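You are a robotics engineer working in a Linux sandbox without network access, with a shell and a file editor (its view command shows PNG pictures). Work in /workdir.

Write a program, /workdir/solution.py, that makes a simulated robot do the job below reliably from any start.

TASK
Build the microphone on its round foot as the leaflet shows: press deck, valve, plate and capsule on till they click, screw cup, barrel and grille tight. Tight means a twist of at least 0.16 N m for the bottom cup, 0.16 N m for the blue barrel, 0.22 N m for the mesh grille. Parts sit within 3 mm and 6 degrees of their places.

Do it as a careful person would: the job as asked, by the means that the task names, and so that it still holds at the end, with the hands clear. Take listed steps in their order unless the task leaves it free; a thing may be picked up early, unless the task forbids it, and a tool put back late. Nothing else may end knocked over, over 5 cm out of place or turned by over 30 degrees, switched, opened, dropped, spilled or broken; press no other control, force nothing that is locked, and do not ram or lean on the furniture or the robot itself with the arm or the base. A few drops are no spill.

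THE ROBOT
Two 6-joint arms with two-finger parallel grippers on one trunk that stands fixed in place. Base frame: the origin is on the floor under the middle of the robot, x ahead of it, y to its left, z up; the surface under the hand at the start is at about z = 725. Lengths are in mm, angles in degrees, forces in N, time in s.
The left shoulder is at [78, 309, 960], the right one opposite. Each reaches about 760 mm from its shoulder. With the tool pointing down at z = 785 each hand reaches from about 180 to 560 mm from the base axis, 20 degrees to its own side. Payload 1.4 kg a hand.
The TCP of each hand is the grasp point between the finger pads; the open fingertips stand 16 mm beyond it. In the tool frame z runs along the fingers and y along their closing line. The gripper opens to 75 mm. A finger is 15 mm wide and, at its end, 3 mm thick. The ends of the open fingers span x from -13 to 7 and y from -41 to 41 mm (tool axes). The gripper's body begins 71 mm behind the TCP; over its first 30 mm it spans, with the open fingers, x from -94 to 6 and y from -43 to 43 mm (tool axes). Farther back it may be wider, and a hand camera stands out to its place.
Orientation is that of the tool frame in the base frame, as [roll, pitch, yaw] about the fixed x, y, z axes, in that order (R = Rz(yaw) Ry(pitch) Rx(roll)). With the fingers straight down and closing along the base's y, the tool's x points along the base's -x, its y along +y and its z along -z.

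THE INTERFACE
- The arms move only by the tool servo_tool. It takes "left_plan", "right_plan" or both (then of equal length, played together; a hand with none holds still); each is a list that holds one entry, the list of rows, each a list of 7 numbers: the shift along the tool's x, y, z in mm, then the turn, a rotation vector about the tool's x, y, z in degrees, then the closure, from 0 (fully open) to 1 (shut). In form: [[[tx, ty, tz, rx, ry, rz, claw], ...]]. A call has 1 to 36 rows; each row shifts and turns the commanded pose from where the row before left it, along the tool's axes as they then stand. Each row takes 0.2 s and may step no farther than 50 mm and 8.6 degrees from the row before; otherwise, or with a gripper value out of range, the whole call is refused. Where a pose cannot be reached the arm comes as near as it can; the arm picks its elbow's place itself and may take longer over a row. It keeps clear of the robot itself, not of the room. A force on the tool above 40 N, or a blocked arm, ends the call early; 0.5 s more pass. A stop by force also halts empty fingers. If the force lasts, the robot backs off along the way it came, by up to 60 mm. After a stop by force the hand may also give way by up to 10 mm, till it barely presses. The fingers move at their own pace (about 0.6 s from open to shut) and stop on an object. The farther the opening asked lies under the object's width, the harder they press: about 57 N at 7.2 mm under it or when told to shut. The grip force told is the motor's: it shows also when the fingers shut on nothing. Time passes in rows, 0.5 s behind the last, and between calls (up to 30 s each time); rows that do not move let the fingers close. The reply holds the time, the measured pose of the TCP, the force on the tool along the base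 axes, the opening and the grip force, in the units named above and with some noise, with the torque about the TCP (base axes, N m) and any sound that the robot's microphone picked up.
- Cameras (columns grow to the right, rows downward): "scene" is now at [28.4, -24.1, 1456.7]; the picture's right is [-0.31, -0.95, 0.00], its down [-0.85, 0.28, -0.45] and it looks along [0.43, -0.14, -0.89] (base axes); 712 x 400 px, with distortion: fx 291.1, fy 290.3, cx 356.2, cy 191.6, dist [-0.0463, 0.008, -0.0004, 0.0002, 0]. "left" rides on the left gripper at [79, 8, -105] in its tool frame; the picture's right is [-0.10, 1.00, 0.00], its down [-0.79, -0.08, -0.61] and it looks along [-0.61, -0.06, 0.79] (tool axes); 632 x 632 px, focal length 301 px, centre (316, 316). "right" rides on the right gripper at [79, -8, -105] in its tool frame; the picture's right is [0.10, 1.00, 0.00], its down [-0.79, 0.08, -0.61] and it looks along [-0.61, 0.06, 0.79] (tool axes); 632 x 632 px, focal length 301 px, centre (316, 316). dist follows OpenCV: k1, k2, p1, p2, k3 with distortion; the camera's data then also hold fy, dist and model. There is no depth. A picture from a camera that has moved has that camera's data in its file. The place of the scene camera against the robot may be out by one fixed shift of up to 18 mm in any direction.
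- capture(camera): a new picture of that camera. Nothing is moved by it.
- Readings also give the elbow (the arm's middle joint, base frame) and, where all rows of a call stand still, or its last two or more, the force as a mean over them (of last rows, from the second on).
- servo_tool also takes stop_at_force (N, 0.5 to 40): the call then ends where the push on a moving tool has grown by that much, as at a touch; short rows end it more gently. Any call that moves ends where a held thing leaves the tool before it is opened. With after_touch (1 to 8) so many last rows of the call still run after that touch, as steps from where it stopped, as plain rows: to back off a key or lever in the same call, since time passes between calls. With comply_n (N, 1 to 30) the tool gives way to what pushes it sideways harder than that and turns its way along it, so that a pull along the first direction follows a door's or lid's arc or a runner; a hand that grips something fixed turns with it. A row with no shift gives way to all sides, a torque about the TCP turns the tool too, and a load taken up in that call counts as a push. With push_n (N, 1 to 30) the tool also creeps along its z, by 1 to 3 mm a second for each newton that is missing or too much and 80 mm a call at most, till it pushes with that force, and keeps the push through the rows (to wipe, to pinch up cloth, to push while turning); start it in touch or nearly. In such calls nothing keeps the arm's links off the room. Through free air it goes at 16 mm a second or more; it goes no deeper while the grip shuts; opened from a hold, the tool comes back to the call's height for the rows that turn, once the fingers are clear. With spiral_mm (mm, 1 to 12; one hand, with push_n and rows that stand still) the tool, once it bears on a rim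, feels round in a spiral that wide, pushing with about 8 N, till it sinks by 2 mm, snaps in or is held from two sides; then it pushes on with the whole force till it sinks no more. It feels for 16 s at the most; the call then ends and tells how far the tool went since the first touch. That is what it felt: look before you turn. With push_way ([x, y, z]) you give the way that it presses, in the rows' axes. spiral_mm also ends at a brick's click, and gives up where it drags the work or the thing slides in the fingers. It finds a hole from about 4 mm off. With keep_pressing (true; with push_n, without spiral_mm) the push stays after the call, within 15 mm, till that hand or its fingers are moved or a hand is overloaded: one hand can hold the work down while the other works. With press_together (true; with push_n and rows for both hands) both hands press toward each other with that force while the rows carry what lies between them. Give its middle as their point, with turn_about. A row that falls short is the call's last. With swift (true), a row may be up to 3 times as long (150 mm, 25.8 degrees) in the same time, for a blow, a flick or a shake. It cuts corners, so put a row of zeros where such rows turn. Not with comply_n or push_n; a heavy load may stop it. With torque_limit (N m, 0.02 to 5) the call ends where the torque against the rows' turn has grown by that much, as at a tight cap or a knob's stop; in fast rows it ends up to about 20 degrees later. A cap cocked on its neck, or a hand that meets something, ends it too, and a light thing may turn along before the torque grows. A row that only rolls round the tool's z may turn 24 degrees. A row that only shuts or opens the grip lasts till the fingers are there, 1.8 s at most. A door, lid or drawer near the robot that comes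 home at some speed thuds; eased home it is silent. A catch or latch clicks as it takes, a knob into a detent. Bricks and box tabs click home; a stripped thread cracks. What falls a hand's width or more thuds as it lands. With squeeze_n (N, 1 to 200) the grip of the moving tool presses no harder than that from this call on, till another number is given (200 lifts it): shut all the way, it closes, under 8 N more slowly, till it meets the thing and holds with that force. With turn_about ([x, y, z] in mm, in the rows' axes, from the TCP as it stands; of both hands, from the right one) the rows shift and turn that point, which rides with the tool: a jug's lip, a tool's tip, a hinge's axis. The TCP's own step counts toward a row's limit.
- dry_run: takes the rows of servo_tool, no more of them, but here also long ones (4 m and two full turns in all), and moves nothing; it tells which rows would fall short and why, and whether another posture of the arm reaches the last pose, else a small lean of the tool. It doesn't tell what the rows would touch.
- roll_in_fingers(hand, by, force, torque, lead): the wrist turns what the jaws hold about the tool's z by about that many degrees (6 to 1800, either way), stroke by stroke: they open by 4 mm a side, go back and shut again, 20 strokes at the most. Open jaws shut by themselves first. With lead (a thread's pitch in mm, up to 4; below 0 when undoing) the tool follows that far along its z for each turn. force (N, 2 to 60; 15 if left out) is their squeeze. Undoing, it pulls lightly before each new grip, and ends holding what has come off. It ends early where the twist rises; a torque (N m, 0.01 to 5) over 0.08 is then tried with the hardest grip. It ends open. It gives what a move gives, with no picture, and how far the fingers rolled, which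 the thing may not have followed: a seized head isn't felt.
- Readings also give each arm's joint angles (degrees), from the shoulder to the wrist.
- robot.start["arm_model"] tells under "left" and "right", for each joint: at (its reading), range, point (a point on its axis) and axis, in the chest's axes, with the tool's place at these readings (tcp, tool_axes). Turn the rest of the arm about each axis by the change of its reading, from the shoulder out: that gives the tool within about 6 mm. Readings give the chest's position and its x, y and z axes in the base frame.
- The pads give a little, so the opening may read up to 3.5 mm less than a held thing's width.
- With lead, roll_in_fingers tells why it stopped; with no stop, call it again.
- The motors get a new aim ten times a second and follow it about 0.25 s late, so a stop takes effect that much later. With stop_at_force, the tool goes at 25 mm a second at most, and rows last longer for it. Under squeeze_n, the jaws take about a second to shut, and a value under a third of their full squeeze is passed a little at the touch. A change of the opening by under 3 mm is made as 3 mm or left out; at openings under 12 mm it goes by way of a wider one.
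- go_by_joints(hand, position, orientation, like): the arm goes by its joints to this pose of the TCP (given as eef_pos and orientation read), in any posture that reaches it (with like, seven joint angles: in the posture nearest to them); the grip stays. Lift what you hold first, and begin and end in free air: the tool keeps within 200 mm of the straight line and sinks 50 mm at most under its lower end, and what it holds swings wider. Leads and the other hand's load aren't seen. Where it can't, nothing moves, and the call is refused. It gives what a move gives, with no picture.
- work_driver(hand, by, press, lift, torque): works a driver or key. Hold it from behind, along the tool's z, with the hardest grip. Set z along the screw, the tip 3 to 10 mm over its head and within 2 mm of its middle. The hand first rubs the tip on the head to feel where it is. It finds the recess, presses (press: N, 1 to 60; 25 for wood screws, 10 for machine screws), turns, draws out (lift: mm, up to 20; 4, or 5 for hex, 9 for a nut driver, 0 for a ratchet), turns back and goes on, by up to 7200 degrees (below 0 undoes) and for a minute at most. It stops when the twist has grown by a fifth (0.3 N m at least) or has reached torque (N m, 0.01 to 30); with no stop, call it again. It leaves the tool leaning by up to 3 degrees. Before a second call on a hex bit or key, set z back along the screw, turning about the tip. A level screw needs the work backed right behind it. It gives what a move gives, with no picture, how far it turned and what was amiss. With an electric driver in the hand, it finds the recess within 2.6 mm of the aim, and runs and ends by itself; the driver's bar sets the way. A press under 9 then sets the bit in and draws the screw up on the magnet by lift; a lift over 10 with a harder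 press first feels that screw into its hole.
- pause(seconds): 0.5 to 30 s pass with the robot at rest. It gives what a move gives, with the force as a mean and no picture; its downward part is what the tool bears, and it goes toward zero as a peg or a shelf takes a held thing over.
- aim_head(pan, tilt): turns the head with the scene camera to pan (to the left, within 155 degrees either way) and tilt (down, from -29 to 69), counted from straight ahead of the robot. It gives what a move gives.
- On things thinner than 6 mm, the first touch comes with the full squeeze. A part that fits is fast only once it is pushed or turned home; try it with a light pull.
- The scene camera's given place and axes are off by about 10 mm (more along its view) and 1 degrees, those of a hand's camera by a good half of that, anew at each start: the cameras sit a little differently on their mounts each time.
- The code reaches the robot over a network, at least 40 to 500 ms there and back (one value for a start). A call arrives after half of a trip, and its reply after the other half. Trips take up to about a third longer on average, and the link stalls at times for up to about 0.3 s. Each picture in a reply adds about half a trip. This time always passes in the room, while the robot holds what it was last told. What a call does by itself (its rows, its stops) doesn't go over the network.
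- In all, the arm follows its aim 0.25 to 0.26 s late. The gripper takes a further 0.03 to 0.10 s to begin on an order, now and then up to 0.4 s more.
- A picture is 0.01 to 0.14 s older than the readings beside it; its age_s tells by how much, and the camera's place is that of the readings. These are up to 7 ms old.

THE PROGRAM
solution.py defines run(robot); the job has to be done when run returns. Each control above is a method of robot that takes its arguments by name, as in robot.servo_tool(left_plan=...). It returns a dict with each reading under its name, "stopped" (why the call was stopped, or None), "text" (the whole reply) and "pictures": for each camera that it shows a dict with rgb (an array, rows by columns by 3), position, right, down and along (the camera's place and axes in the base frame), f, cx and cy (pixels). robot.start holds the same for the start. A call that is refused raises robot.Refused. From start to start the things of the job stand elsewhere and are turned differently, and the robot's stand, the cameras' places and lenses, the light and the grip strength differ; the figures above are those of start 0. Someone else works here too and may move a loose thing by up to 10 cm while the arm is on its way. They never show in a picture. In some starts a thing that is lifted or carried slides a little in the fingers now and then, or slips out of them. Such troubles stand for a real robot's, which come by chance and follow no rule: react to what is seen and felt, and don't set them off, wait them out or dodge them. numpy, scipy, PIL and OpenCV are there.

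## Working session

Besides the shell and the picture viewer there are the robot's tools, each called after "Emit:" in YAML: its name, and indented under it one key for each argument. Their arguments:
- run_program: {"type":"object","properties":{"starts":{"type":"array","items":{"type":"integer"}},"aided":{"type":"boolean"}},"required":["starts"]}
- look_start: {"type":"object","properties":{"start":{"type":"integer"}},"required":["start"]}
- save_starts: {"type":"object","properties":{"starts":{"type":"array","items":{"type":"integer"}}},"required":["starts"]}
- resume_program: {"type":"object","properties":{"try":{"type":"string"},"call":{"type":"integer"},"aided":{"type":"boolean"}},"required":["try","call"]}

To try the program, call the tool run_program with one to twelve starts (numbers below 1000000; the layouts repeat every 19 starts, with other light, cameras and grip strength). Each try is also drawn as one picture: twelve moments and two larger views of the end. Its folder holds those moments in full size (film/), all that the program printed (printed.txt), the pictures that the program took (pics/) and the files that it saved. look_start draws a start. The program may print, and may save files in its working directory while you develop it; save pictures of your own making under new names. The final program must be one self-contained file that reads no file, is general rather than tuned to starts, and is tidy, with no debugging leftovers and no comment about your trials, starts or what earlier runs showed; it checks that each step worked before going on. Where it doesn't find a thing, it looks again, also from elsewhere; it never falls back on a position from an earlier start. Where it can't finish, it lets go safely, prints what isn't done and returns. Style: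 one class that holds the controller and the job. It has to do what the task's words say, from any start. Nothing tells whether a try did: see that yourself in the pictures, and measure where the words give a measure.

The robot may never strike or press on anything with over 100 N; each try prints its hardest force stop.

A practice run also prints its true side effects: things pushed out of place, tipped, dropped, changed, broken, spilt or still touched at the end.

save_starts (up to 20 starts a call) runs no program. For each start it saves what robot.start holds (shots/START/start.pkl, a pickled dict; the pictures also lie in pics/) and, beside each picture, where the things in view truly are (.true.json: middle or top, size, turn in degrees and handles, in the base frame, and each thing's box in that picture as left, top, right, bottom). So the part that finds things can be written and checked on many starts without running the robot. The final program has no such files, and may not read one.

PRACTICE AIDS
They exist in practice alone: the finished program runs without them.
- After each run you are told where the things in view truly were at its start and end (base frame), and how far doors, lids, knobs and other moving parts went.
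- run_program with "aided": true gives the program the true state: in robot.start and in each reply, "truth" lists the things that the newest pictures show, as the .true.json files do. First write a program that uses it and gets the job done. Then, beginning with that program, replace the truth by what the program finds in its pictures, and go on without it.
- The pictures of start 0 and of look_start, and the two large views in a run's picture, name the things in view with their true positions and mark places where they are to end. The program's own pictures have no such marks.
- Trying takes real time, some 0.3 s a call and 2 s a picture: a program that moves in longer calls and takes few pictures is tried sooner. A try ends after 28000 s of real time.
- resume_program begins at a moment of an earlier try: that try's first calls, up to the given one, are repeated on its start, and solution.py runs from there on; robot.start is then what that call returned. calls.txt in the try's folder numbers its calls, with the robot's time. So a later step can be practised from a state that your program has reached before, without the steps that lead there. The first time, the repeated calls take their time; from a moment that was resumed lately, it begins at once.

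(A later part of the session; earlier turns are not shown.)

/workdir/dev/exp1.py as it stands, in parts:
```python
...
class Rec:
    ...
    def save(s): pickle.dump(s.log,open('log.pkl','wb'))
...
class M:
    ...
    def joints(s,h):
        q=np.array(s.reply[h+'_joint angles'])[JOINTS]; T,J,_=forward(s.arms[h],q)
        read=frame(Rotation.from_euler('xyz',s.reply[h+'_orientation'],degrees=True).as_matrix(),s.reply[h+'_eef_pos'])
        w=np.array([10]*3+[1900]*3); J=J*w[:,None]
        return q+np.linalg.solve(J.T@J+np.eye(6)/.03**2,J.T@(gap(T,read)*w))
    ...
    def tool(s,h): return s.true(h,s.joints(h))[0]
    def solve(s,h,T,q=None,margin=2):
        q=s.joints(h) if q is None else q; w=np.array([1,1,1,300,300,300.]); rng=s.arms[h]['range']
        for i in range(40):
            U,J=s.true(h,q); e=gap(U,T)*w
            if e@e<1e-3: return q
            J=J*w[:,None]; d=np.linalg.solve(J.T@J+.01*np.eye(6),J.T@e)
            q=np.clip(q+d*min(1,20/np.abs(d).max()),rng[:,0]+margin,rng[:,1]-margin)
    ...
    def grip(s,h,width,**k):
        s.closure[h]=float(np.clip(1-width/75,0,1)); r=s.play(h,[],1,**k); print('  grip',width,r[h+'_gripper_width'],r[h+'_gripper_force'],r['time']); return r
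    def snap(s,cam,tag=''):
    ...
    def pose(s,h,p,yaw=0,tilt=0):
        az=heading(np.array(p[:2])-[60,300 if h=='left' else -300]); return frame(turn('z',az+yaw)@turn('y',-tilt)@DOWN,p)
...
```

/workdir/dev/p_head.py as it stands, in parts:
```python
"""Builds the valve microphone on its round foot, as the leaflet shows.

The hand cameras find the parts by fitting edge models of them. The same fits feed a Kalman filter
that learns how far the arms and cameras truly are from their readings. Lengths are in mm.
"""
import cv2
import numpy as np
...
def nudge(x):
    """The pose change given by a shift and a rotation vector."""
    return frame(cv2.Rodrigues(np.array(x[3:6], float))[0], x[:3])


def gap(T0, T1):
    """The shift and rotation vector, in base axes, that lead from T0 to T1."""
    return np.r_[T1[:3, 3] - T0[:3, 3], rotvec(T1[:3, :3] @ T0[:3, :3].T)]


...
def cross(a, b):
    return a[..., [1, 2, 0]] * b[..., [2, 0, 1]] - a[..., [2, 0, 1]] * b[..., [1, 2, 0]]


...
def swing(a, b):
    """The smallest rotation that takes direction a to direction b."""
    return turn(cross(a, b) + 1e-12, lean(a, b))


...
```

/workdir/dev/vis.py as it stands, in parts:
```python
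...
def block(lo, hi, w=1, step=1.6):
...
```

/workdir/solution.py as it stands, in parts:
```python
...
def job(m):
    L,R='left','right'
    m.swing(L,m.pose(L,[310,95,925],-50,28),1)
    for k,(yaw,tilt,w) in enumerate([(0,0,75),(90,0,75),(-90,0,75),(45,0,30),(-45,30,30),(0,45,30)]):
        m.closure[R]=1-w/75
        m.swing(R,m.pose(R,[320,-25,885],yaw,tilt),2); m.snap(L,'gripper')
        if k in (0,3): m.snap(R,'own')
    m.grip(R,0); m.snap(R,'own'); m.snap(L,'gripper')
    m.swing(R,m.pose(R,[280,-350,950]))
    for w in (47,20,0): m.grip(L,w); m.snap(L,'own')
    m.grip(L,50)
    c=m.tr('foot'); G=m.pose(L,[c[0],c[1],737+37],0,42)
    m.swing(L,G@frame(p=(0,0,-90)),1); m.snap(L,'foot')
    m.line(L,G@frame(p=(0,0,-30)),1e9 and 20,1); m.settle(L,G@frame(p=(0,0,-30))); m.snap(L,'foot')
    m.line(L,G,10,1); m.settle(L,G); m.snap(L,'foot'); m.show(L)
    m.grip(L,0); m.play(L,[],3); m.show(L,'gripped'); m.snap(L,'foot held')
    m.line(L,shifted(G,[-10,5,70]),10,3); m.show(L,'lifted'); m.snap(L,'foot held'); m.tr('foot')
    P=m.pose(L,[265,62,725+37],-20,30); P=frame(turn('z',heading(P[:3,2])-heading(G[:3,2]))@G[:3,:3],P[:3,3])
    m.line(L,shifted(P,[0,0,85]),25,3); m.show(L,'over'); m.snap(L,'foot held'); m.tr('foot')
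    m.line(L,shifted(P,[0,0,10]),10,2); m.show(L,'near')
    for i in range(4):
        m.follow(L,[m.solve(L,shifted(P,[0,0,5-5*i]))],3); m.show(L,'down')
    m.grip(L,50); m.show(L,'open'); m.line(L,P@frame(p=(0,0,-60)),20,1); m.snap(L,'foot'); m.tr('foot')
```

View /tmp/a.png

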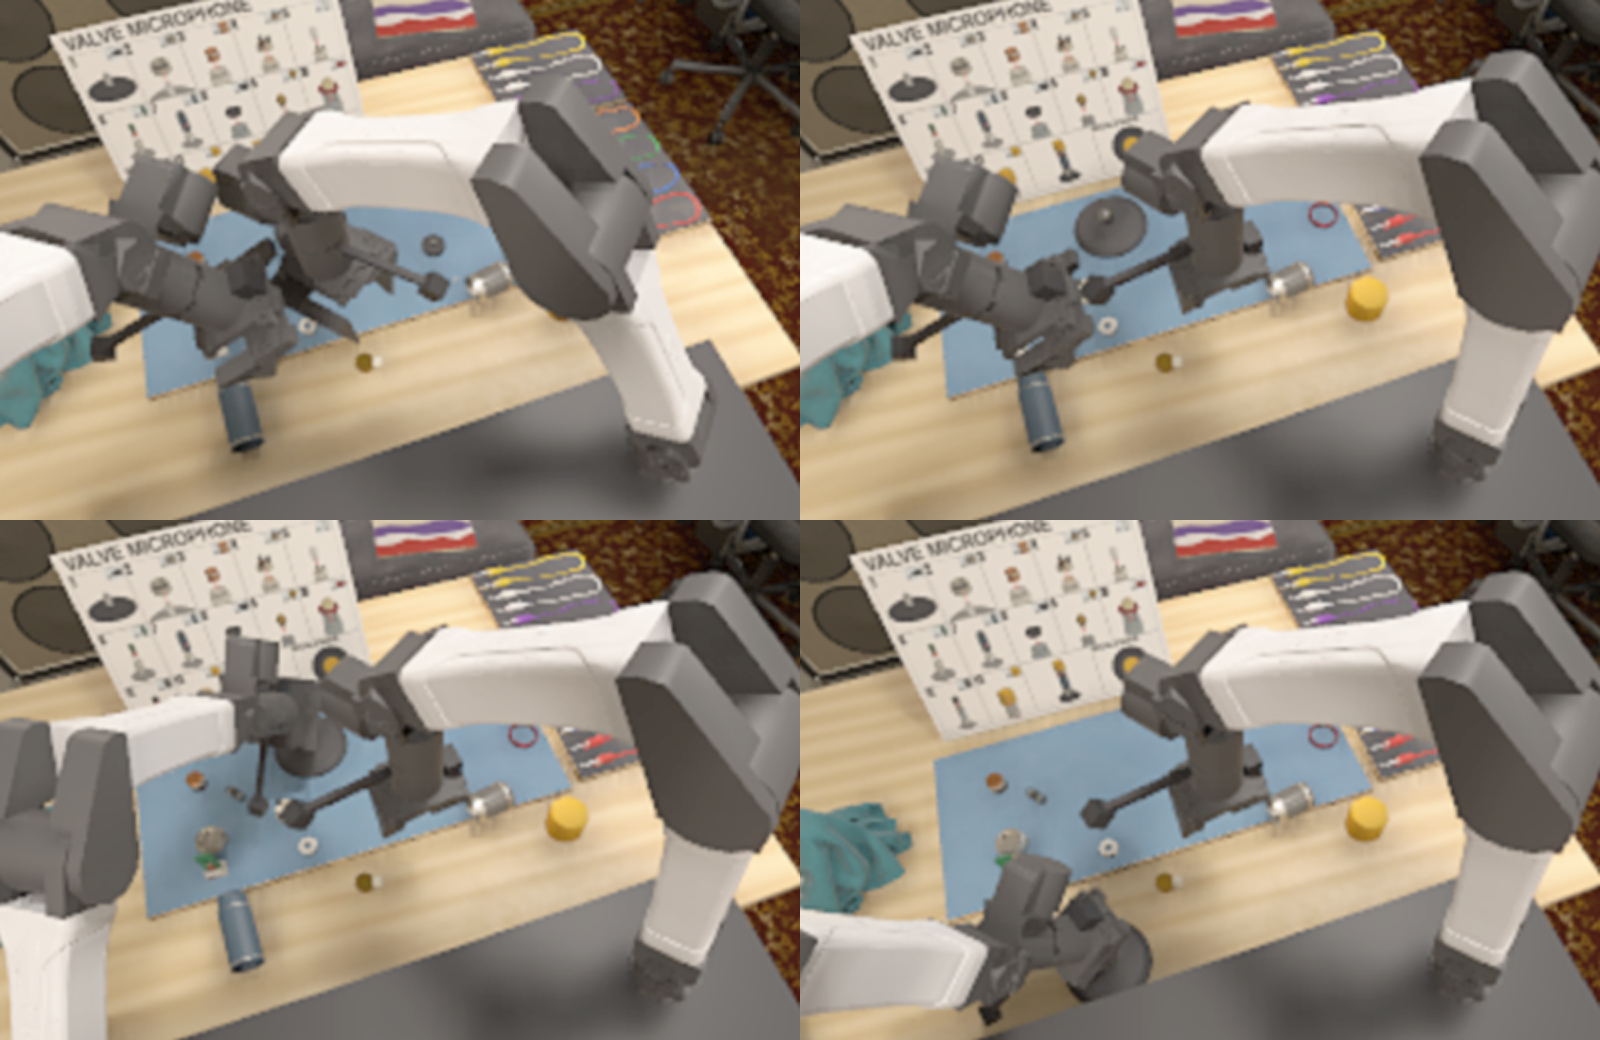

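```bash
mkdir -p /workdir/src; cd /workdir/src; cat > a_geo.py <<'E'
"""Builds the valve microphone on its round foot, as the leaflet shows.

The hand cameras find the parts by fitting edge models of them. The same fits feed a Kalman filter
that learns how far the arms and cameras truly are from their readings. Grasps and paths are
searched against the same models. Lengths are in mm, angles in degrees, forces in N.
"""
from types import SimpleNamespace as Record

import cv2
import numpy as np
from scipy.spatial import ConvexHull
from scipy.spatial.transform import Rotation

HANDS = ("left", "right")
OTHER = {"left": "right", "right": "left"}
UP = np.array([0.0, 0.0, 1.0])
DOWN = np.diag([-1.0, 1.0, -1.0])
RAD = np.pi / 180
TABLE_Z = 725.0


# ---------------------------------------------------------------- geometry

def length(v):
    return np.linalg.norm(v, axis=-1)


def unit(v):
    return v / (length(v)[..., None] + 1e-12)


def skew(v):
    return np.array([[0, -v[2], v[1]], [v[2], 0, -v[0]], [-v[1], v[0], 0]])


def turn(axis, degrees):
    K = skew(np.eye(3)["xyz".index(axis)] if isinstance(axis, str) else unit(axis))
    angle = np.asarray(degrees, float)[..., None, None] * RAD
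    return np.eye(3) + np.sin(angle) * K + (1 - np.cos(angle)) * (K @ K)


def frame(R=np.eye(3), p=(0, 0, 0)):
    T = np.zeros(np.broadcast_shapes(np.shape(R)[:-2], np.shape(p)[:-1]) + (4, 4))
    T[..., :3, :3], T[..., :3, 3], T[..., 3, 3] = R, p, 1
    return T


def rise(height):
    return frame(p=np.multiply.outer(height, UP))


def spin(degrees):
    return frame(turn("z", degrees))


def inv(T):
    back = np.swapaxes(T[..., :3, :3], -1, -2)
    return frame(back, -(back @ T[..., :3, 3:])[..., 0])


def apply(T, points):
    if np.ndim(points) == 1:
        return T[..., :3, :3] @ points + T[..., :3, 3]
    return points @ np.swapaxes(T[..., :3, :3], -1, -2) + T[..., None, :3, 3]


def nudge(x):
    """The pose change given by a shift and a rotation vector."""
    return frame(cv2.Rodrigues(np.array(x[3:6], float))[0], x[:3])


def gap(T0, T1):
    """The shift and rotation vector, in base axes, that lead from T0 to T1."""
    return np.r_[T1[:3, 3] - T0[:3, 3], Rotation.from_matrix(T1[:3, :3] @ T0[:3, :3].T).as_rotvec()]


def blend(T0, T1, share):
    d = np.multiply.outer(share, gap(T0, T1))
    return frame(Rotation.from_rotvec(d[..., 3:]).as_matrix() @ T0[:3, :3], T0[:3, 3] + d[..., :3])


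def adjoint(T):
    """Takes a small motion given in the frame T to the outer frame."""
    R = T[:3, :3]
    return np.block([[R, skew(T[:3, 3]) @ R], [np.zeros((3, 3)), R]])


def lean(a, b=UP):
    return np.degrees(np.arccos(np.clip((unit(a) * unit(b)).sum(-1), -1, 1)))


def swing(a, b):
    """The smallest rotation that takes direction a to direction b."""
    return turn(np.cross(a, b) + [1e-9, 0, 0], lean(a, b))


def heading(v):
    return np.degrees(np.arctan2(v[..., 1], v[..., 0]))


def spread(shift, angle):
    """A pose covariance from the standard deviations of its shifts and angles."""
    return np.diag(np.r_[np.broadcast_to(shift, 3), np.broadcast_to(angle, 3) * RAD] ** 2)


# ---------------------------------------------------------------- the arms

SHOULDERS = {"left": np.array([60.0, 300, 960]), "right": np.array([60.0, -300, 960])}
LINKS = np.array([(0, 0, 0), (20, 0, 0), (0, 0, 264), (245, 0, 60), (74, 0, 0), (0, 0, 0)], float)
AXES = "zyyyzx"
FLANGE = frame(turn("y", 90), (166.3, 0, -44))
LIMITS = np.array([(-140, -88, -88, -88, -88, -118), (140, 118, 85, 88, 88, 118)], float)
DEAD_BAND = np.array([0.27, 0.6, 0.65, 0.6, 0.6, 0.5])
STIFFNESS = np.array([80, 80, 80, 10, 10, 10]) * 1000 * RAD
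MOUNTS = {"left": nudge(np.r_[79, 8, -105, np.radians([-28.43, -31.37, 91.83])]),
          "right": nudge(np.r_[79, -8, -105, np.radians([-30.58, -27.78, 81.13])])}


def link_frames(hand, q):
    """The frames of the six links and of the tool."""
    frames = [frame(p=SHOULDERS[hand])]
    for i, axis in enumerate(AXES):
        frames.append(frames[-1] @ frame(turn(axis, q[..., i]), LINKS[i]))
    return frames[1:] + [frames[-1] @ FLANGE]


def forward(hand, q):
    return link_frames(hand, q)[-1]


def inverse(hand, T):
    """The joint angles for a tool pose; NaN where it is out of reach."""
    W = T @ inv(FLANGE)
    wrist = W[..., :3, 3] - SHOULDERS[hand]
    R = turn("z", -heading(wrist)) @ W[..., :3, :3]
    pitch = np.arctan2(-R[..., 2, 0], R[..., 0, 0])
    out = length(wrist[..., :2]) - LINKS[1, 0] - LINKS[4, 0] * np.cos(pitch)
    up = wrist[..., 2] + LINKS[4, 0] * np.sin(pitch)
    upper, fore = length(LINKS[2:4])
    bend = (out ** 2 + up ** 2 - upper ** 2 - fore ** 2) / (2 * upper * fore)
    bend = np.arccos(np.where(np.abs(bend) < 1, bend, np.nan))
    shoulder = np.arctan2(out, up) - np.arctan2(fore * np.sin(bend), upper + fore * np.cos(bend))
    elbow = bend - np.arctan2(LINKS[3, 0], LINKS[3, 2])
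    return np.degrees(np.stack([heading(wrist) * RAD, shoulder, elbow, pitch - shoulder - elbow,
                                np.arcsin(np.clip(R[..., 1, 0], -1, 1)),
                                np.arctan2(-R[..., 1, 2], R[..., 1, 1])], -1))


def twists(hand, q):
    """The tool's motion about the base origin for one radian of each joint, joint by joint."""
    frames = link_frames(hand, q)
    axes = np.stack([T[..., :3, "xyz".index(a)] for T, a in zip(frames, AXES)], -2)
    points = np.stack([T[..., :3, 3] for T in frames[:6]], -2)
    return np.concatenate([np.cross(points, axes), axes], -1)


def joint_torques(hand, q, point, force):
    """The torques, in N mm, with which the joints exert a force at a point given in tool axes."""
    moment = np.cross(apply(forward(hand, q), np.asarray(point, float)), force)
    wrench = np.concatenate(np.broadcast_arrays(force, moment), -1)
    return (twists(hand, q) @ wrench[..., None])[..., 0]


def sag_levers(hand, q):
    """The lever of the hand's own weight about each joint, in units of 100 mm."""
    return joint_torques(hand, q, (-35, 0, -90), -UP) / 100


def joint_room(q):
    """How many degrees the joints are from their nearest limit."""
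    return np.nan_to_num(np.minimum(q - LIMITS[0], LIMITS[1] - q).min(-1), nan=-90)


def tool_pose(hand, point, yaw=0, tilt=0):
    """A tool pose that is yawed from the line to the shoulder, then tilted forward from straight down."""
    away = heading(np.asarray(point, float) - SHOULDERS[hand])
    return frame(turn("z", away + yaw) @ turn("y", -np.asarray(tilt)) @ DOWN, point)

E
cat > b_solid.py <<'E'

# ---------------------------------------------------------------- solid models

CELL = 0.25


def lathe(profile, pose=np.eye(4), clear=False):
    """A turned body. Its profile lists radius, height and how well a crease there shows."""
    corners = np.array([(*v, 1)[:3] for v in profile], float)
    steps = np.roll(corners[:, :2], -1, 0) - corners[:, :2]
    normals = unit(steps[:, ::-1] * [1, -1])
    rings, sides = [], []
    for k, corner in enumerate(corners):
        if corner[0] > 0:
            n = int(np.clip(corner[0] * 4, 12, 140))
            angles = (np.arange(n) + 0.37 * k) * 2 * np.pi / n
            rings.append(np.c_[angles, np.tile([*corner, *normals[k - 1], *normals[k]], (n, 1))])
        if normals[k, 0] > 0.05:
            n = max(1, int(length(steps[k]) / 1.6))
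            along = np.outer((np.arange(n) + 0.5) / n, steps[k])
            sides.append(np.c_[corner[:2] + along, np.tile(normals[k], (n, 1))])
    radius, low, high = corners[:, 0].max(), corners[:, 1].min(), corners[:, 1].max()
    inside = np.zeros((int((high - low + 16) / CELL), int((radius + 8) / CELL)), np.uint8)
    polygon = np.round((corners[:, :2] - [0, low - 8]) / CELL * 16 - 8).astype(np.int32)
    cv2.fillPoly(inside, [polygon], 1, shift=4)
    field = (cv2.distanceTransform(1 - inside, cv2.DIST_L2, 5) - cv2.distanceTransform(inside, cv2.DIST_L2, 5))
    return Record(planes=None, pose=pose, back=inv(pose), rings=np.vstack(rings), sides=np.vstack(sides),
                  field=(field + inside) * CELL, low=low - 8, clear=clear, shows=True,
                  middle=apply(pose, UP * (low + high) / 2), radius=np.hypot(radius, (high - low) / 2))


def convex(corners, crease=1.0, shows=True, step=1.6):
    """The convex body spanned by the corners. One that doesn't show only hides what lies behind it."""
    corners = np.array(corners, float)
    hull = ConvexHull(corners)
    edges = []
    for i, j in ((i, j) for i, near in enumerate(hull.neighbors) for j in near if i < j):
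        a, b = corners[np.intersect1d(hull.simplices[i], hull.simplices[j])]
        angle, n = lean(hull.equations[i, :3], hull.equations[j, :3]), max(1, int(length(b - a) / step))
        if angle > 0.5:
            points = a + np.outer((np.arange(n) + 0.5) / n, b - a)
            edges.append(np.c_[points, np.tile([*unit(b - a), i, j, crease * (angle > 30)], (n, 1))])
    middle = (corners.min(0) + corners.max(0)) / 2
    return Record(planes=hull.equations, edges=np.vstack(edges), clear=False, shows=shows,
                  middle=middle, radius=length(corners - middle).max())


def box(xs, ys, zs, **options):
    return convex([(x, y, z) for x in xs for y in ys for z in zs], **options)


def body_distance(body, points):
    """The distance of points from a body, below zero inside it."""
    if body.planes is not None:
        return (points @ body.planes[:, :3].T + body.planes[:, 3]).max(-1)
    local = points @ body.back[:3, :3].T + body.back[:3, 3]
    row, column = (local[..., 2] - body.low) / CELL, np.hypot(local[..., 0], local[..., 1]) / CELL
    i, j = np.clip(row, 0, len(body.field) - 1), np.minimum(column, body.field.shape[1] - 1)
    return body.field[i.astype(int), j.astype(int)] + np.hypot(row - i, column - j) * CELL


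def body_edges(body, eye):
    """The points, directions and weights of the creases and contours that a body turns to the eye."""
    if body.planes is not None:
        facing = body.planes[:, :3] @ eye + body.planes[:, 3] > 0
        first, second = facing[body.edges[:, 6:8].astype(int)].T
        return body.edges[:, :3], body.edges[:, 3:6], np.where(first != second, 1, first * body.edges[:, 8])
    x, y, height = apply(body.back, eye)
    angle, r, z, crease, r0, z0, r1, z1 = body.rings.T
    c, s = np.cos(angle), np.sin(angle)
    out = x * c + y * s - r
    first, second = r0 * out + z0 * (height - z) > 0, r1 * out + z1 * (height - z) > 0
    edges = [np.c_[r * c, r * s, z, -s, c, 0 * s, np.where(first != second, 1, first * crease)]]
    r, z, nr, nz = body.sides.T
    grazing = (nr * r + nz * (z - height)) / (nr * np.hypot(x, y) + 1e-9)
    for side in (-1, 1):
        angle = np.arctan2(y, x) + side * np.arccos(np.clip(grazing, -1, 1))
        c, s = np.cos(angle), np.sin(angle)
        edges.append(np.c_[r * c, r * s, z, -nz * c, -nz * s, nr, np.abs(grazing) < 1])
    edges = np.vstack(edges)
    return apply(body.pose, edges[:, :3]), edges[:, 3:6] @ body.pose[:3, :3].T, edges[:, 6]


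def hidden(shape, points, eye):
    """Which points the bodies of a shape hide from the eye."""
    rays, result = unit(eye - points), np.zeros(len(points), bool)
    for body in shape:
        nearest = ((body.middle - points) * rays).sum(1)
        chord = body.radius ** 2 - ((points + nearest[:, None] * rays - body.middle) ** 2).sum(1)
        k = np.flatnonzero((chord > 0) & (nearest > -body.radius) & ~result)
        if body.clear or not len(k):
            continue
        if body.planes is not None:
            slope = rays[k] @ body.planes[:, :3].T + 1e-9
            meet = -(points[k] @ body.planes[:, :3].T + body.planes[:, 3] + 0.15) / slope
            leave = np.minimum(np.where(slope > 0, meet, np.inf).min(1), length(eye - points[k]))
            result[k] = np.where(slope < 0, meet, 0).max(1).clip(0) < leave
        else:
            enter, leave = (nearest[k] - np.sqrt(chord[k])).clip(0), nearest[k] + np.sqrt(chord[k])
            ahead = enter[:, None] + np.outer(leave - enter, np.linspace(0.06, 1, 40) ** 1.6)
            result[k] = body_distance(body, points[k, None] + ahead[..., None] * rays[k, None]).min(1) < -0.2
    return result


def outline(shape, eye):
    """The edges of a shape that can be seen from the eye."""
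    points, directions, weights = map(np.concatenate, zip(*(body_edges(b, eye) for b in shape if b.shows)))
    k = np.flatnonzero(weights > 0)
    k = k[~hidden(shape, points[k], eye)]
    return points[k], directions[k], weights[k]

E
cat > c_parts.py <<'E'

# ---------------------------------------------------------------- the things of the job

SHAPES = {
    "board": [box((-150, 150), (-340, 340), (0, 12), step=6)],
    "foot": [lathe([(0, 0), (60, 0), (62, 2, 0), (62, 7, .5), (52.3, 14.3, .3), (8, 19.7, .2), (8, 34.8, .2),
                    (12.6, 34.8), (12.6, 40.4), (4.6, 40.4, .3), (4.6, 47.5, .3), (3.5, 49), (0, 49)])],
    "cup": [lathe([(0, 0), (16, 0), (23.5, 5.3), (23.5, 18), (19.8, 18, .5), (19.8, 27, .3), (19.3, 28),
                   (15.4, 28), (14.7, 27, .3), (14.7, 18), (0, 18)])],
    "transformer": [lathe([(0, 0), (13.2, 0), (13.9, .8, 0), (13.9, 12.1), (13.9, 18.3), (13.9, 21, .3),
                           (13, 22, .5), (0, 22)])],
    "deck": [lathe([(0, 0), (19.4, 0), (19.4, 15.3), (0, 15.3)]),
             lathe([(5.3, 15.3), (9, 15.3), (9, 22.3), (5.8, 22.3)], frame(p=(0, -8, 0))),
             *(box((s * 10.2, s * 15.2), (4.2, 12.4), (15.3, 29.5), crease=.5) for s in (-1, 1))],
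    "valve": [lathe([(0, 5.1), (8.9, 5.1), (8.9, 34.2, 0), (6.2, 37.5, 0), (1.6, 39.4, 0), (1.2, 42, 0), (0, 42)],
                    clear=True),
              lathe([(0, 10), (7.4, 10), (7.4, 10.9), (4.5, 10.9, .3), (4.5, 27.3, .3), (7.4, 27.3), (7.4, 28.2),
                     (0, 28.2)])],
    "card": [box((-12, 12), (-.8, .8), (0, 60)), box((-5, 5), (-4, 4), (18, 26), crease=.5)],
    "barrel": [lathe([(21.5, 0), (23.5, 0), (23.5, 3.1), (23.5, 5.2), (23.5, 84), (23.5, 86), (23.5, 90.5),
                      (20.5, 90.5), (19.7, 108), (16.7, 108), (16.7, 100), (21.5, 88)])],
    "plate": [lathe([(0, 0), (15.1, 0), (15.1, 5.6), (19.4, 5.6), (19.4, 14.5), (2.7, 14.5), (2.7, 21.5, .5),
                     (2, 23, .5), (0, 23)])],
    "capsule": [lathe([(3.4, 0), (8.8, 0), (8.8, 10.6), (3.4, 10.6)]),
                lathe([(0, -5), (14.9, -5), (14.9, 5), (0, 5)], frame(turn("x", 90), (0, 0, 25)))],
    "ring": [lathe([(22, 0), (24.4, 0), (24.9, .6, 0), (24.9, 8.4, .3), (24.4, 9, .5), (22, 9, .5),
                    (21.3, 8.4, .3), (21.3, .6, 0)])],
    "grille": [lathe([(21.6, 0), (23.5, 0), (23.5, 12.4), (23.2, 52.4), (23.5, 56), (20.9, 59.9, 0),
                      (13.9, 64.2, 0), (6, 65.7, 0), (0, 66), (0, 12.7), (21.6, 12.7)])],
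    "windscreen": [lathe([(23, 0), (30, 0), (30, 47, 0), (27.8, 53.8), (0, 53.8), (0, 45), (23, 45)])],
}

# Sections of a finger: tool z, far and near tool x, thickness.
FINGER = [(16, -6, 6, 2.2), (-4, -20, 7.5, 6.5), (-45, -52, 12, 21)]


def gripper(width):
    """The fingers at an opening, and what else of the hand can hide things."""
    def piece(side, sections):
        corners = [(x, side * (width / 2 + y), z) for z, far, near, thick in sections
                   for x, y in ((far, 0), (near, 0), (near, thick), (far, thick / 3))]
        return convex(corners, crease=0)
    return [*(piece(side, FINGER[k:k + 2]) for side in (-1, 1) for k in (0, 1)),
            *(box((-80, 14), (s * width / 2, s * (width / 2 + 28)), (-72, -45), shows=False) for s in (-1, 1)),
            box((-94, 14), (-48, 48), (-200, -54), shows=False)]

E
cat > d_vision.py <<'E'

# ---------------------------------------------------------------- matching models to pictures

def make_view(rgb, focal, centre):
    smooth = cv2.GaussianBlur(rgb.astype(np.float32), (0, 0), 0.7)
    gx, gy = cv2.Scharr(smooth, -1, 1, 0) / 32, cv2.Scharr(smooth, -1, 0, 1) / 32
    grain = np.percentile(length(gx[::5, ::5]), 30)
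    return Record(rgb=rgb, focal=focal, centre=centre, gx=gx, gy=gy, floor=max(3, 4 * grain) ** 2, maps=None)


def project(view, points):
    return view.centre + view.focal * points[..., :2] / np.maximum(points[..., 2:], 1)


def in_picture(view, points):
    return (points[..., 2] > 30) & (np.abs(project(view, points) - view.centre) < view.centre - 5).all(-1)


def edge_normals(points, directions):
    along = unit(directions[..., :2] * points[..., 2:] - points[..., :2] * directions[..., 2:])
    return along[..., ::-1] * [-1, 1]


def edge_maps(view):
    """For each of eight directions, how much more edge there is at a pixel than around it."""
    if view.maps is None:
        xx, xy, yy = ((a * b).sum(2) for a, b in ((view.gx, view.gx), (view.gx, view.gy), (view.gy, view.gy)))
        maps = []
        for angle in np.arange(8) * np.pi / 8:
            c, s = np.float32(np.cos(angle)), np.float32(np.sin(angle))
            across = c * c * xx + 2 * c * s * xy + s * s * yy
            strength = across / (across + np.float32(1.5 * view.floor) + 6 * (xx + yy - across))
            maps.append(cv2.GaussianBlur(strength, (0, 0), 1.2) - cv2.blur(strength, (17, 17)))
        view.maps = np.array(maps)
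    return view.maps


def map_scores(view, pixels, normals):
    maps = edge_maps(view)
    way = np.round(np.arctan2(normals[..., 1], normals[..., 0]) * 8 / np.pi).astype(int) % 8
    u, v = np.moveaxis(np.clip(pixels + 0.5, 0, 2 * view.centre).astype(int), -1, 0)
    return maps[way, v, u]


def edge_marks(view, pixels, normals, reach):
    """The offsets and strengths of the clearest picture edges along each normal."""
    offsets = np.arange(-reach, reach + 0.1, 0.5)
    at = (pixels[:, None] + offsets[:, None] * normals[:, None]).astype(np.float32)
    gx, gy = (cv2.remap(g, at, None, cv2.INTER_CUBIC) for g in (view.gx, view.gy))
    nx, ny = normals[:, None, :1], normals[:, None, 1:]
    across, along = length(gx * nx + gy * ny).astype(np.float32), length(gy * nx - gx * ny)[:, 1:-1]
    before, peak, after = across[:, :-2], across[:, 1:-1], across[:, 2:]
    strength = peak ** 2 / (peak ** 2 + view.floor + 4 * along ** 2) * ((peak >= before) & (peak > after))
    strength *= np.sqrt(peak / (cv2.dilate(across, np.ones((1, 13), np.uint8))[:, 1:-1] + 1e-6))
    offsets = offsets[1:-1] + (0.25 * (before - after) / np.minimum(before - 2 * peak + after, -1e-6)).clip(-1, 1)
    best = np.argsort(-strength, 1)[:, :4]
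    return np.take_along_axis(offsets, best, 1), np.take_along_axis(strength, best, 1)


def visible_edges(view, shape, pose, blockers):
    """The outline of a shape at a pose in the camera's frame, less what the blockers hide."""
    points, directions, weights = outline(shape, inv(pose)[:3, 3])
    k = np.flatnonzero(in_picture(view, apply(pose, points)))
    for other, other_pose in blockers:
        back = inv(other_pose)
        k = k[~hidden(other, apply(back @ pose, points[k]), back[:3, 3])]
    return points[k], directions[k], weights[k]


def pixel_slopes(view, pose, points, normals):
    """How far the points' pixels move along the normals for a small motion of their shape."""
    seen = apply(pose, points)
    slopes = view.focal / seen[:, 2:] * np.c_[normals, -(normals * seen[:, :2]).sum(1) / seen[:, 2]] @ pose[:3, :3]
    return np.c_[slopes, np.cross(points, slopes)]


def coarse_shift(view, pose, prior, points, directions, weights):
    """The likeliest motion of a shape that moves its whole outline onto the picture's edges."""
    slopes = pixel_slopes(view, pose, np.tile(points.mean(0), (2, 1)), np.eye(2))
    doubt = slopes @ prior @ slopes.T + np.eye(2)
    reach = min(int(3.5 * np.sqrt(doubt.diagonal().max())), 45)
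    shifts = np.mgrid[-reach:reach + 1, -reach:reach + 1].reshape(2, -1).T
    k = slice(None, None, len(points) // 120 + 1)
    seen = apply(pose, points[k])
    normals = edge_normals(seen, directions[k] @ pose[:3, :3].T)
    scores = map_scores(view, project(view, seen) + shifts[:, None], normals) @ weights[k] / weights[k].sum()
    scores -= 0.004 * (shifts @ np.linalg.inv(doubt) * shifts).sum(1)
    return prior @ slopes.T @ np.linalg.solve(doubt, shifts[scores.argmax()])


def match(view, shape, pose, prior, blockers=(), blurs=(2.5, 1.5, 1.0, 0.8)):
    """Fits a shape near a pose in the camera's frame; None if too little of it is in view."""
    points, directions, weights = visible_edges(view, shape, pose, blockers)
    if weights.sum() < 15:
        return None
    x, firmness = coarse_shift(view, pose, prior, points, directions, weights), np.linalg.inv(prior)
    for stage, blur in enumerate(blurs):
        moved = pose @ nudge(x)
        if stage % 2 == 0:
            points, directions, weights = visible_edges(view, shape, moved, blockers)
            if weights.sum() < 15:
                return None
        seen = apply(moved, points)
        normals = edge_normals(seen, directions @ moved[:3, :3].T)
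        offsets, strengths = edge_marks(view, project(view, seen), normals, int(2.5 * blur + 2))
        slopes, start = pixel_slopes(view, moved, points, normals), x
        trust = weights * np.minimum(1, 80 / seen[:, 2]) / (0.5 * blur) ** 2
        for _ in range(4):
            misses = offsets - (slopes @ (x - start))[:, None]
            pulls = strengths * np.exp(-0.5 * (misses / blur) ** 2)
            share = trust / (pulls.sum(1) + 0.12)
            information = slopes.T * (share * pulls.sum(1)) @ slopes
            x = x + np.linalg.solve(information + firmness, slopes.T @ (share * (pulls * misses).sum(1)) - firmness @ x)
    return Record(x=x, information=information, score=pulls.max(1) @ weights / weights.sum(),
                  size=weights.sum(), surprise=x @ firmness @ x, middle=points.mean(0))

E
cat > /workdir/dev/lib.py <<'E'
"""loads the sources into one namespace for offline work"""
import glob,pickle,sys,time
from PIL import Image
for _f in sorted(glob.glob('/workdir/src/[a-y]_*.py')): exec(compile(open(_f).read(),_f,'exec'))
np.set_printoptions(precision=2, suppress=True, linewidth=200)
def sheet(ims,n,path='/tmp/a.png'):
    ims=list(ims)
    while len(ims)%n: ims.append(np.zeros_like(ims[0]))
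    Image.fromarray(np.vstack([np.hstack(ims[i:i+n]) for i in range(0,len(ims),n)])).save(path)
def zoom(v,items,c,r,out=400,gamma=0.7,text='',blockers=()):
    z=out/(2*r); o=np.array(c)-r
    M=np.array([[z,0,(.5-o[0])*z-.5],[0,z,(.5-o[1])*z-.5]])
    im=cv2.warpAffine((255*(v.rgb/255.)**gamma).astype(np.uint8),M,(out,out),flags=cv2.INTER_CUBIC)
    for k,(sh,T) in enumerate(items):
        P,D,W=visible_edges(v,sh,T,[b for j,b in enumerate(items) if j!=k]+list(blockers))
        for u in (project(v,apply(T,P))-o+.5)*z-.5:
            if 0<=u[0]<out-1 and 0<=u[1]<out-1: im[int(u[1]+.5):int(u[1]+.5)+1+(z>3),int(u[0]+.5):int(u[0]+.5)+1+(z>3)]=[(255,0,255),(0,255,0),(0,255,255)][k%3]
    im=np.ascontiguousarray(im[::-1,::-1])
    if text: cv2.putText(im,text,(3,14),0,.45,(0,0,0),3); cv2.putText(im,text,(3,14),0,.45,(255,255,0),1)
    return im
def view_of(pic): return make_view(pic['rgb'],pic['f'],np.array([pic['cx'],pic['cy']])-.5)
def read_pose(r,h): return frame(Rotation.from_euler('xyz',r[h+'_orientation'],degrees=True).as_matrix(),r[h+'_eef_pos'])
E
cat > /tmp/t.py <<'E'
exec(open('/workdir/dev/lib.py').read())
log=pickle.load(open('/workdir/runs/007_start0/log.pkl','rb'))
for n,k,o,tag in log[::9]:
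    if 'left_eef_pos' in o:
        for h in HANDS:
            T=read_pose(o,h); q=inverse(h,T); print(h,q,o[h+'_joint angles'],np.abs(forward(h,q)-T).max()<1e-6)
E
python3 /tmp/t.py
```

```text
left [25.48  6.09 14.21 70.62  0.65 25.08] [-25.5, 6.0, 0.0, 104.3, 70.6, 90.7, -25.1] True
right [18.3  16.44  1.09 72.38  0.6  18.  ] [18.3, 16.4, 0.0, 91.1, 72.4, 89.4, 17.9] True
left [-34.59   1.21  26.54  41.98 -23.3   51.55] [34.6, 1.2, 0.0, 116.5, 42.1, 66.7, -51.6] True
right [ 37.76  17.34  14.43  60.96  -0.1  116.39] [37.8, 17.3, 0.0, 104.5, 60.9, 90.1, 116.4] True
left [-28.73  36.77   5.9    2.82  -0.8   -0.3 ] [28.7, 36.8, 0.0, 95.9, 2.8, 89.2, 0.3] True
right [ 36.51  17.5   14.83  59.77   0.3  117.42] [36.5, 17.5, 0.0, 104.8, 59.7, 89.7, 117.5] True
left [-28.77  57.1  -14.24   1.04  -0.64  -0.25] [28.8, 57.1, 0.0, 75.7, 1.1, 89.3, 0.2] True
right [ 36.51  17.4   14.88  59.69   0.34 117.41] [36.5, 17.5, 0.0, 104.8, 59.7, 89.6, 117.5] True
left [-43.9   11.09  66.7  -19.65 -16.98  18.45] [43.9, 11.1, 0.0, 156.7, -19.8, 73.0, -18.4] True
right [ 36.54  17.37  14.79  59.71   0.3  117.45] [36.5, 17.4, 0.0, 104.8, 59.7, 89.7, 117.4] True
```

```bash
cd /workdir; cat > /tmp/f1.py <<'E'
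exec(open('/workdir/dev/lib.py').read())
from scipy.optimize import least_squares
data=[]
log=pickle.load(open('/workdir/runs/007_start0/log.pkl','rb'))
for n,k,o,tag in log:
    if 'left_eef_pos' in o: r=o
    if n=='capture' and tag!='foot held' and r[k['camera']+'_gripper_width']>15: data.append(((0,k['camera']),r[k['camera']+'_gripper_width'],view_of(o['pictures'][k['camera']]),3))
for s in range(19):
    st=pickle.load(open(f'/workdir/shots/{s}/start.pkl','rb'))
    for h in HANDS: data.append(((s,h),75,view_of(st['pictures'][h]),1))
keys=sorted({d[0] for d in data}); mounts={k:np.zeros(6) for k in keys}
def poly(p,w,side):
    t0,h0,z1,f1,n1,t1,f2,n2,t2=p
    V=np.array([(n2,t2,-45),(n1,t1,z1),(h0,t0,16),(h0,0,16),(-h0,0,16),(f1,0,z1),(f2,0,-45)],float); V[:,1]=side*(V[:,1]+w/2); return V
p=np.array([2.2,6,-4,-20,7.5,6.5,-52,12,21.])
for rnd in range(4):
    t0,h0,z1,f1,n1,t1,f2,n2,t2=p; FINGER[:]=[(16,-h0,h0,t0),(z1,f1,n1,t1),(-45,f2,n2,t2)]
    obs=[]; sc=[]
    for key,w,v,wt in data:
        X=inv(MOUNTS[key[1]]@nudge(mounts[key]))
        if rnd<2:
            A=adjoint(inv(X)); m=match(v,gripper(w),X,A@spread(4 if rnd==0 else 1,.5)@A.T); X=X@nudge(m.x); sc.append(m.score)
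            E=inv(MOUNTS[key[1]])@inv(X); mounts[key]=gap(np.eye(4),E)
        for side in (-1,1):
            V=apply(X,poly(p,w,side))
            for i in range(6):
                if i in (3,4,5) and w<40: continue
                n=max(2,int(length(np.diff(project(v,V[i:i+2]),axis=0)[0])/3)); t=(np.arange(n)+.5)/n
                P=V[i]+t[:,None]*(V[i+1]-V[i]); N=edge_normals(P,np.tile(V[i+1]-V[i],(n,1))); uv=project(v,P)
                off,s=edge_marks(v,uv,N,[5,4,3,2][rnd]); j=(s*np.exp(-.5*(off/[3,2,1.5,1][rnd])**2)).argmax(1); off,s=off[np.arange(n),j],s[np.arange(n),j]
                k=s>.5
                if k.any(): obs.append((keys.index(key),w,side,i,((uv+off[:,None]*N)[k]-v.centre)/v.focal,wt*(.5 if i in (0,5) else 1)))
    def res(x):
        M=x[9:].reshape(-1,6); X=[inv(MOUNTS[k[1]]@nudge(m)) for k,m in zip(keys,M)]; out=[]; cache={}
        for ki,w,side,i,u,wt in obs:
            if (ki,w,side) not in cache: V=apply(X[ki],poly(x[:9],w,side)); cache[ki,w,side]=V[:,:2]/V[:,2:]
            a,b=cache[ki,w,side][i:i+2]; d=unit(b-a); out.append(((u-a)@[-d[1],d[0]])*301*wt)
        return np.r_[np.concatenate(out),(M/np.r_[4,4,4,[.5*RAD]*3]).ravel()*.5]
    from scipy.sparse import lil_matrix
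    x0=np.r_[p,np.concatenate([mounts[k] for k in keys])]; r0=res(x0); S=lil_matrix((len(r0),len(x0)),dtype=int); a=0
    for ki,w,side,i,u,wt in obs: S[a:a+len(u),:9]=1; S[a:a+len(u),9+6*ki:15+6*ki]=1; a+=len(u)
    for j in range(len(x0)-9): S[a+j,9+j]=1
    from scipy.optimize._numdiff import approx_derivative,group_columns
    G=group_columns(S.tocsc()); x=x0
    for it in range(4):
        r=res(x); J=approx_derivative(res,x,method='2-point',sparsity=(S.tocsr(),G)).toarray(); wgt=1/(1+(r/.7)**2); wgt[a:]=1
        x=x-np.linalg.solve(J.T*wgt@J+1e-6*np.eye(len(x)),J.T@(wgt*r))
    p=x[:9]; mounts=dict(zip(keys,x[9:].reshape(-1,6))); print(rnd,p,np.median(np.abs(r[:a])),np.round(np.mean(sc),2) if sc else '')
M=x[9:].reshape(-1,6)*np.r_[1,1,1,[1/RAD]*3]
for h in HANDS:
    k=[i for i,q in enumerate(keys) if q[1]==h]; print(h,M[k].mean(0),M[k].std(0),M[k[0]])
t0,h0,z1,f1,n1,t1,f2,n2,t2=p; FINGER[:]=[(16,-h0,h0,t0),(z1,f1,n1,t1),(-45,f2,n2,t2)]; print(np.array(FINGER))
sheet([zoom(v,[(gripper(w),inv(MOUNTS[key[1]]@nudge(mounts[key])))],(316,380),190,520) for key,w,v,wt in [data[i] for i in (0,5,9,10,30,41)]],3)
E
time python3 /tmp/f1.py
```

```text
0 [  2.81   5.89 -10.18 -25.26   6.86   7.16 -47.34   8.27  20.9 ] 0.27461848032179614 0.4
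1 [  2.82   5.89 -11.02 -26.13   6.26   7.47 -47.29   7.07  21.16] 0.17922993546594868 0.59
2 [  2.78   5.92 -11.13 -26.22   6.22   7.5  -47.28   7.1   21.09] 0.177549641697118 
3 [  2.76   5.94 -11.12 -26.25   6.17   7.53 -47.34   7.07  21.09] 0.17069825863036364 
left [ 1.53 -0.58 -0.14 -0.09 -0.09  0.11] [4.23 4.06 5.11 0.89 0.45 0.55] [-2.53 -3.24 -0.78 -0.71  0.4   0.1 ]
right [-1.11 -1.9   1.8   0.03  0.13 -0.07] [4.19 3.24 3.95 0.63 0.43 0.5 ] [ 3.06 -4.28  6.22 -0.27 -0.27 -0.01]
[[ 16.    -5.94   5.94   2.76]
 [-11.12 -26.25   6.17   7.53]
 [-45.   -47.34   7.07  21.09]]
real	0m21.765s
user	0m21.364s
sys	0m2.859s
```

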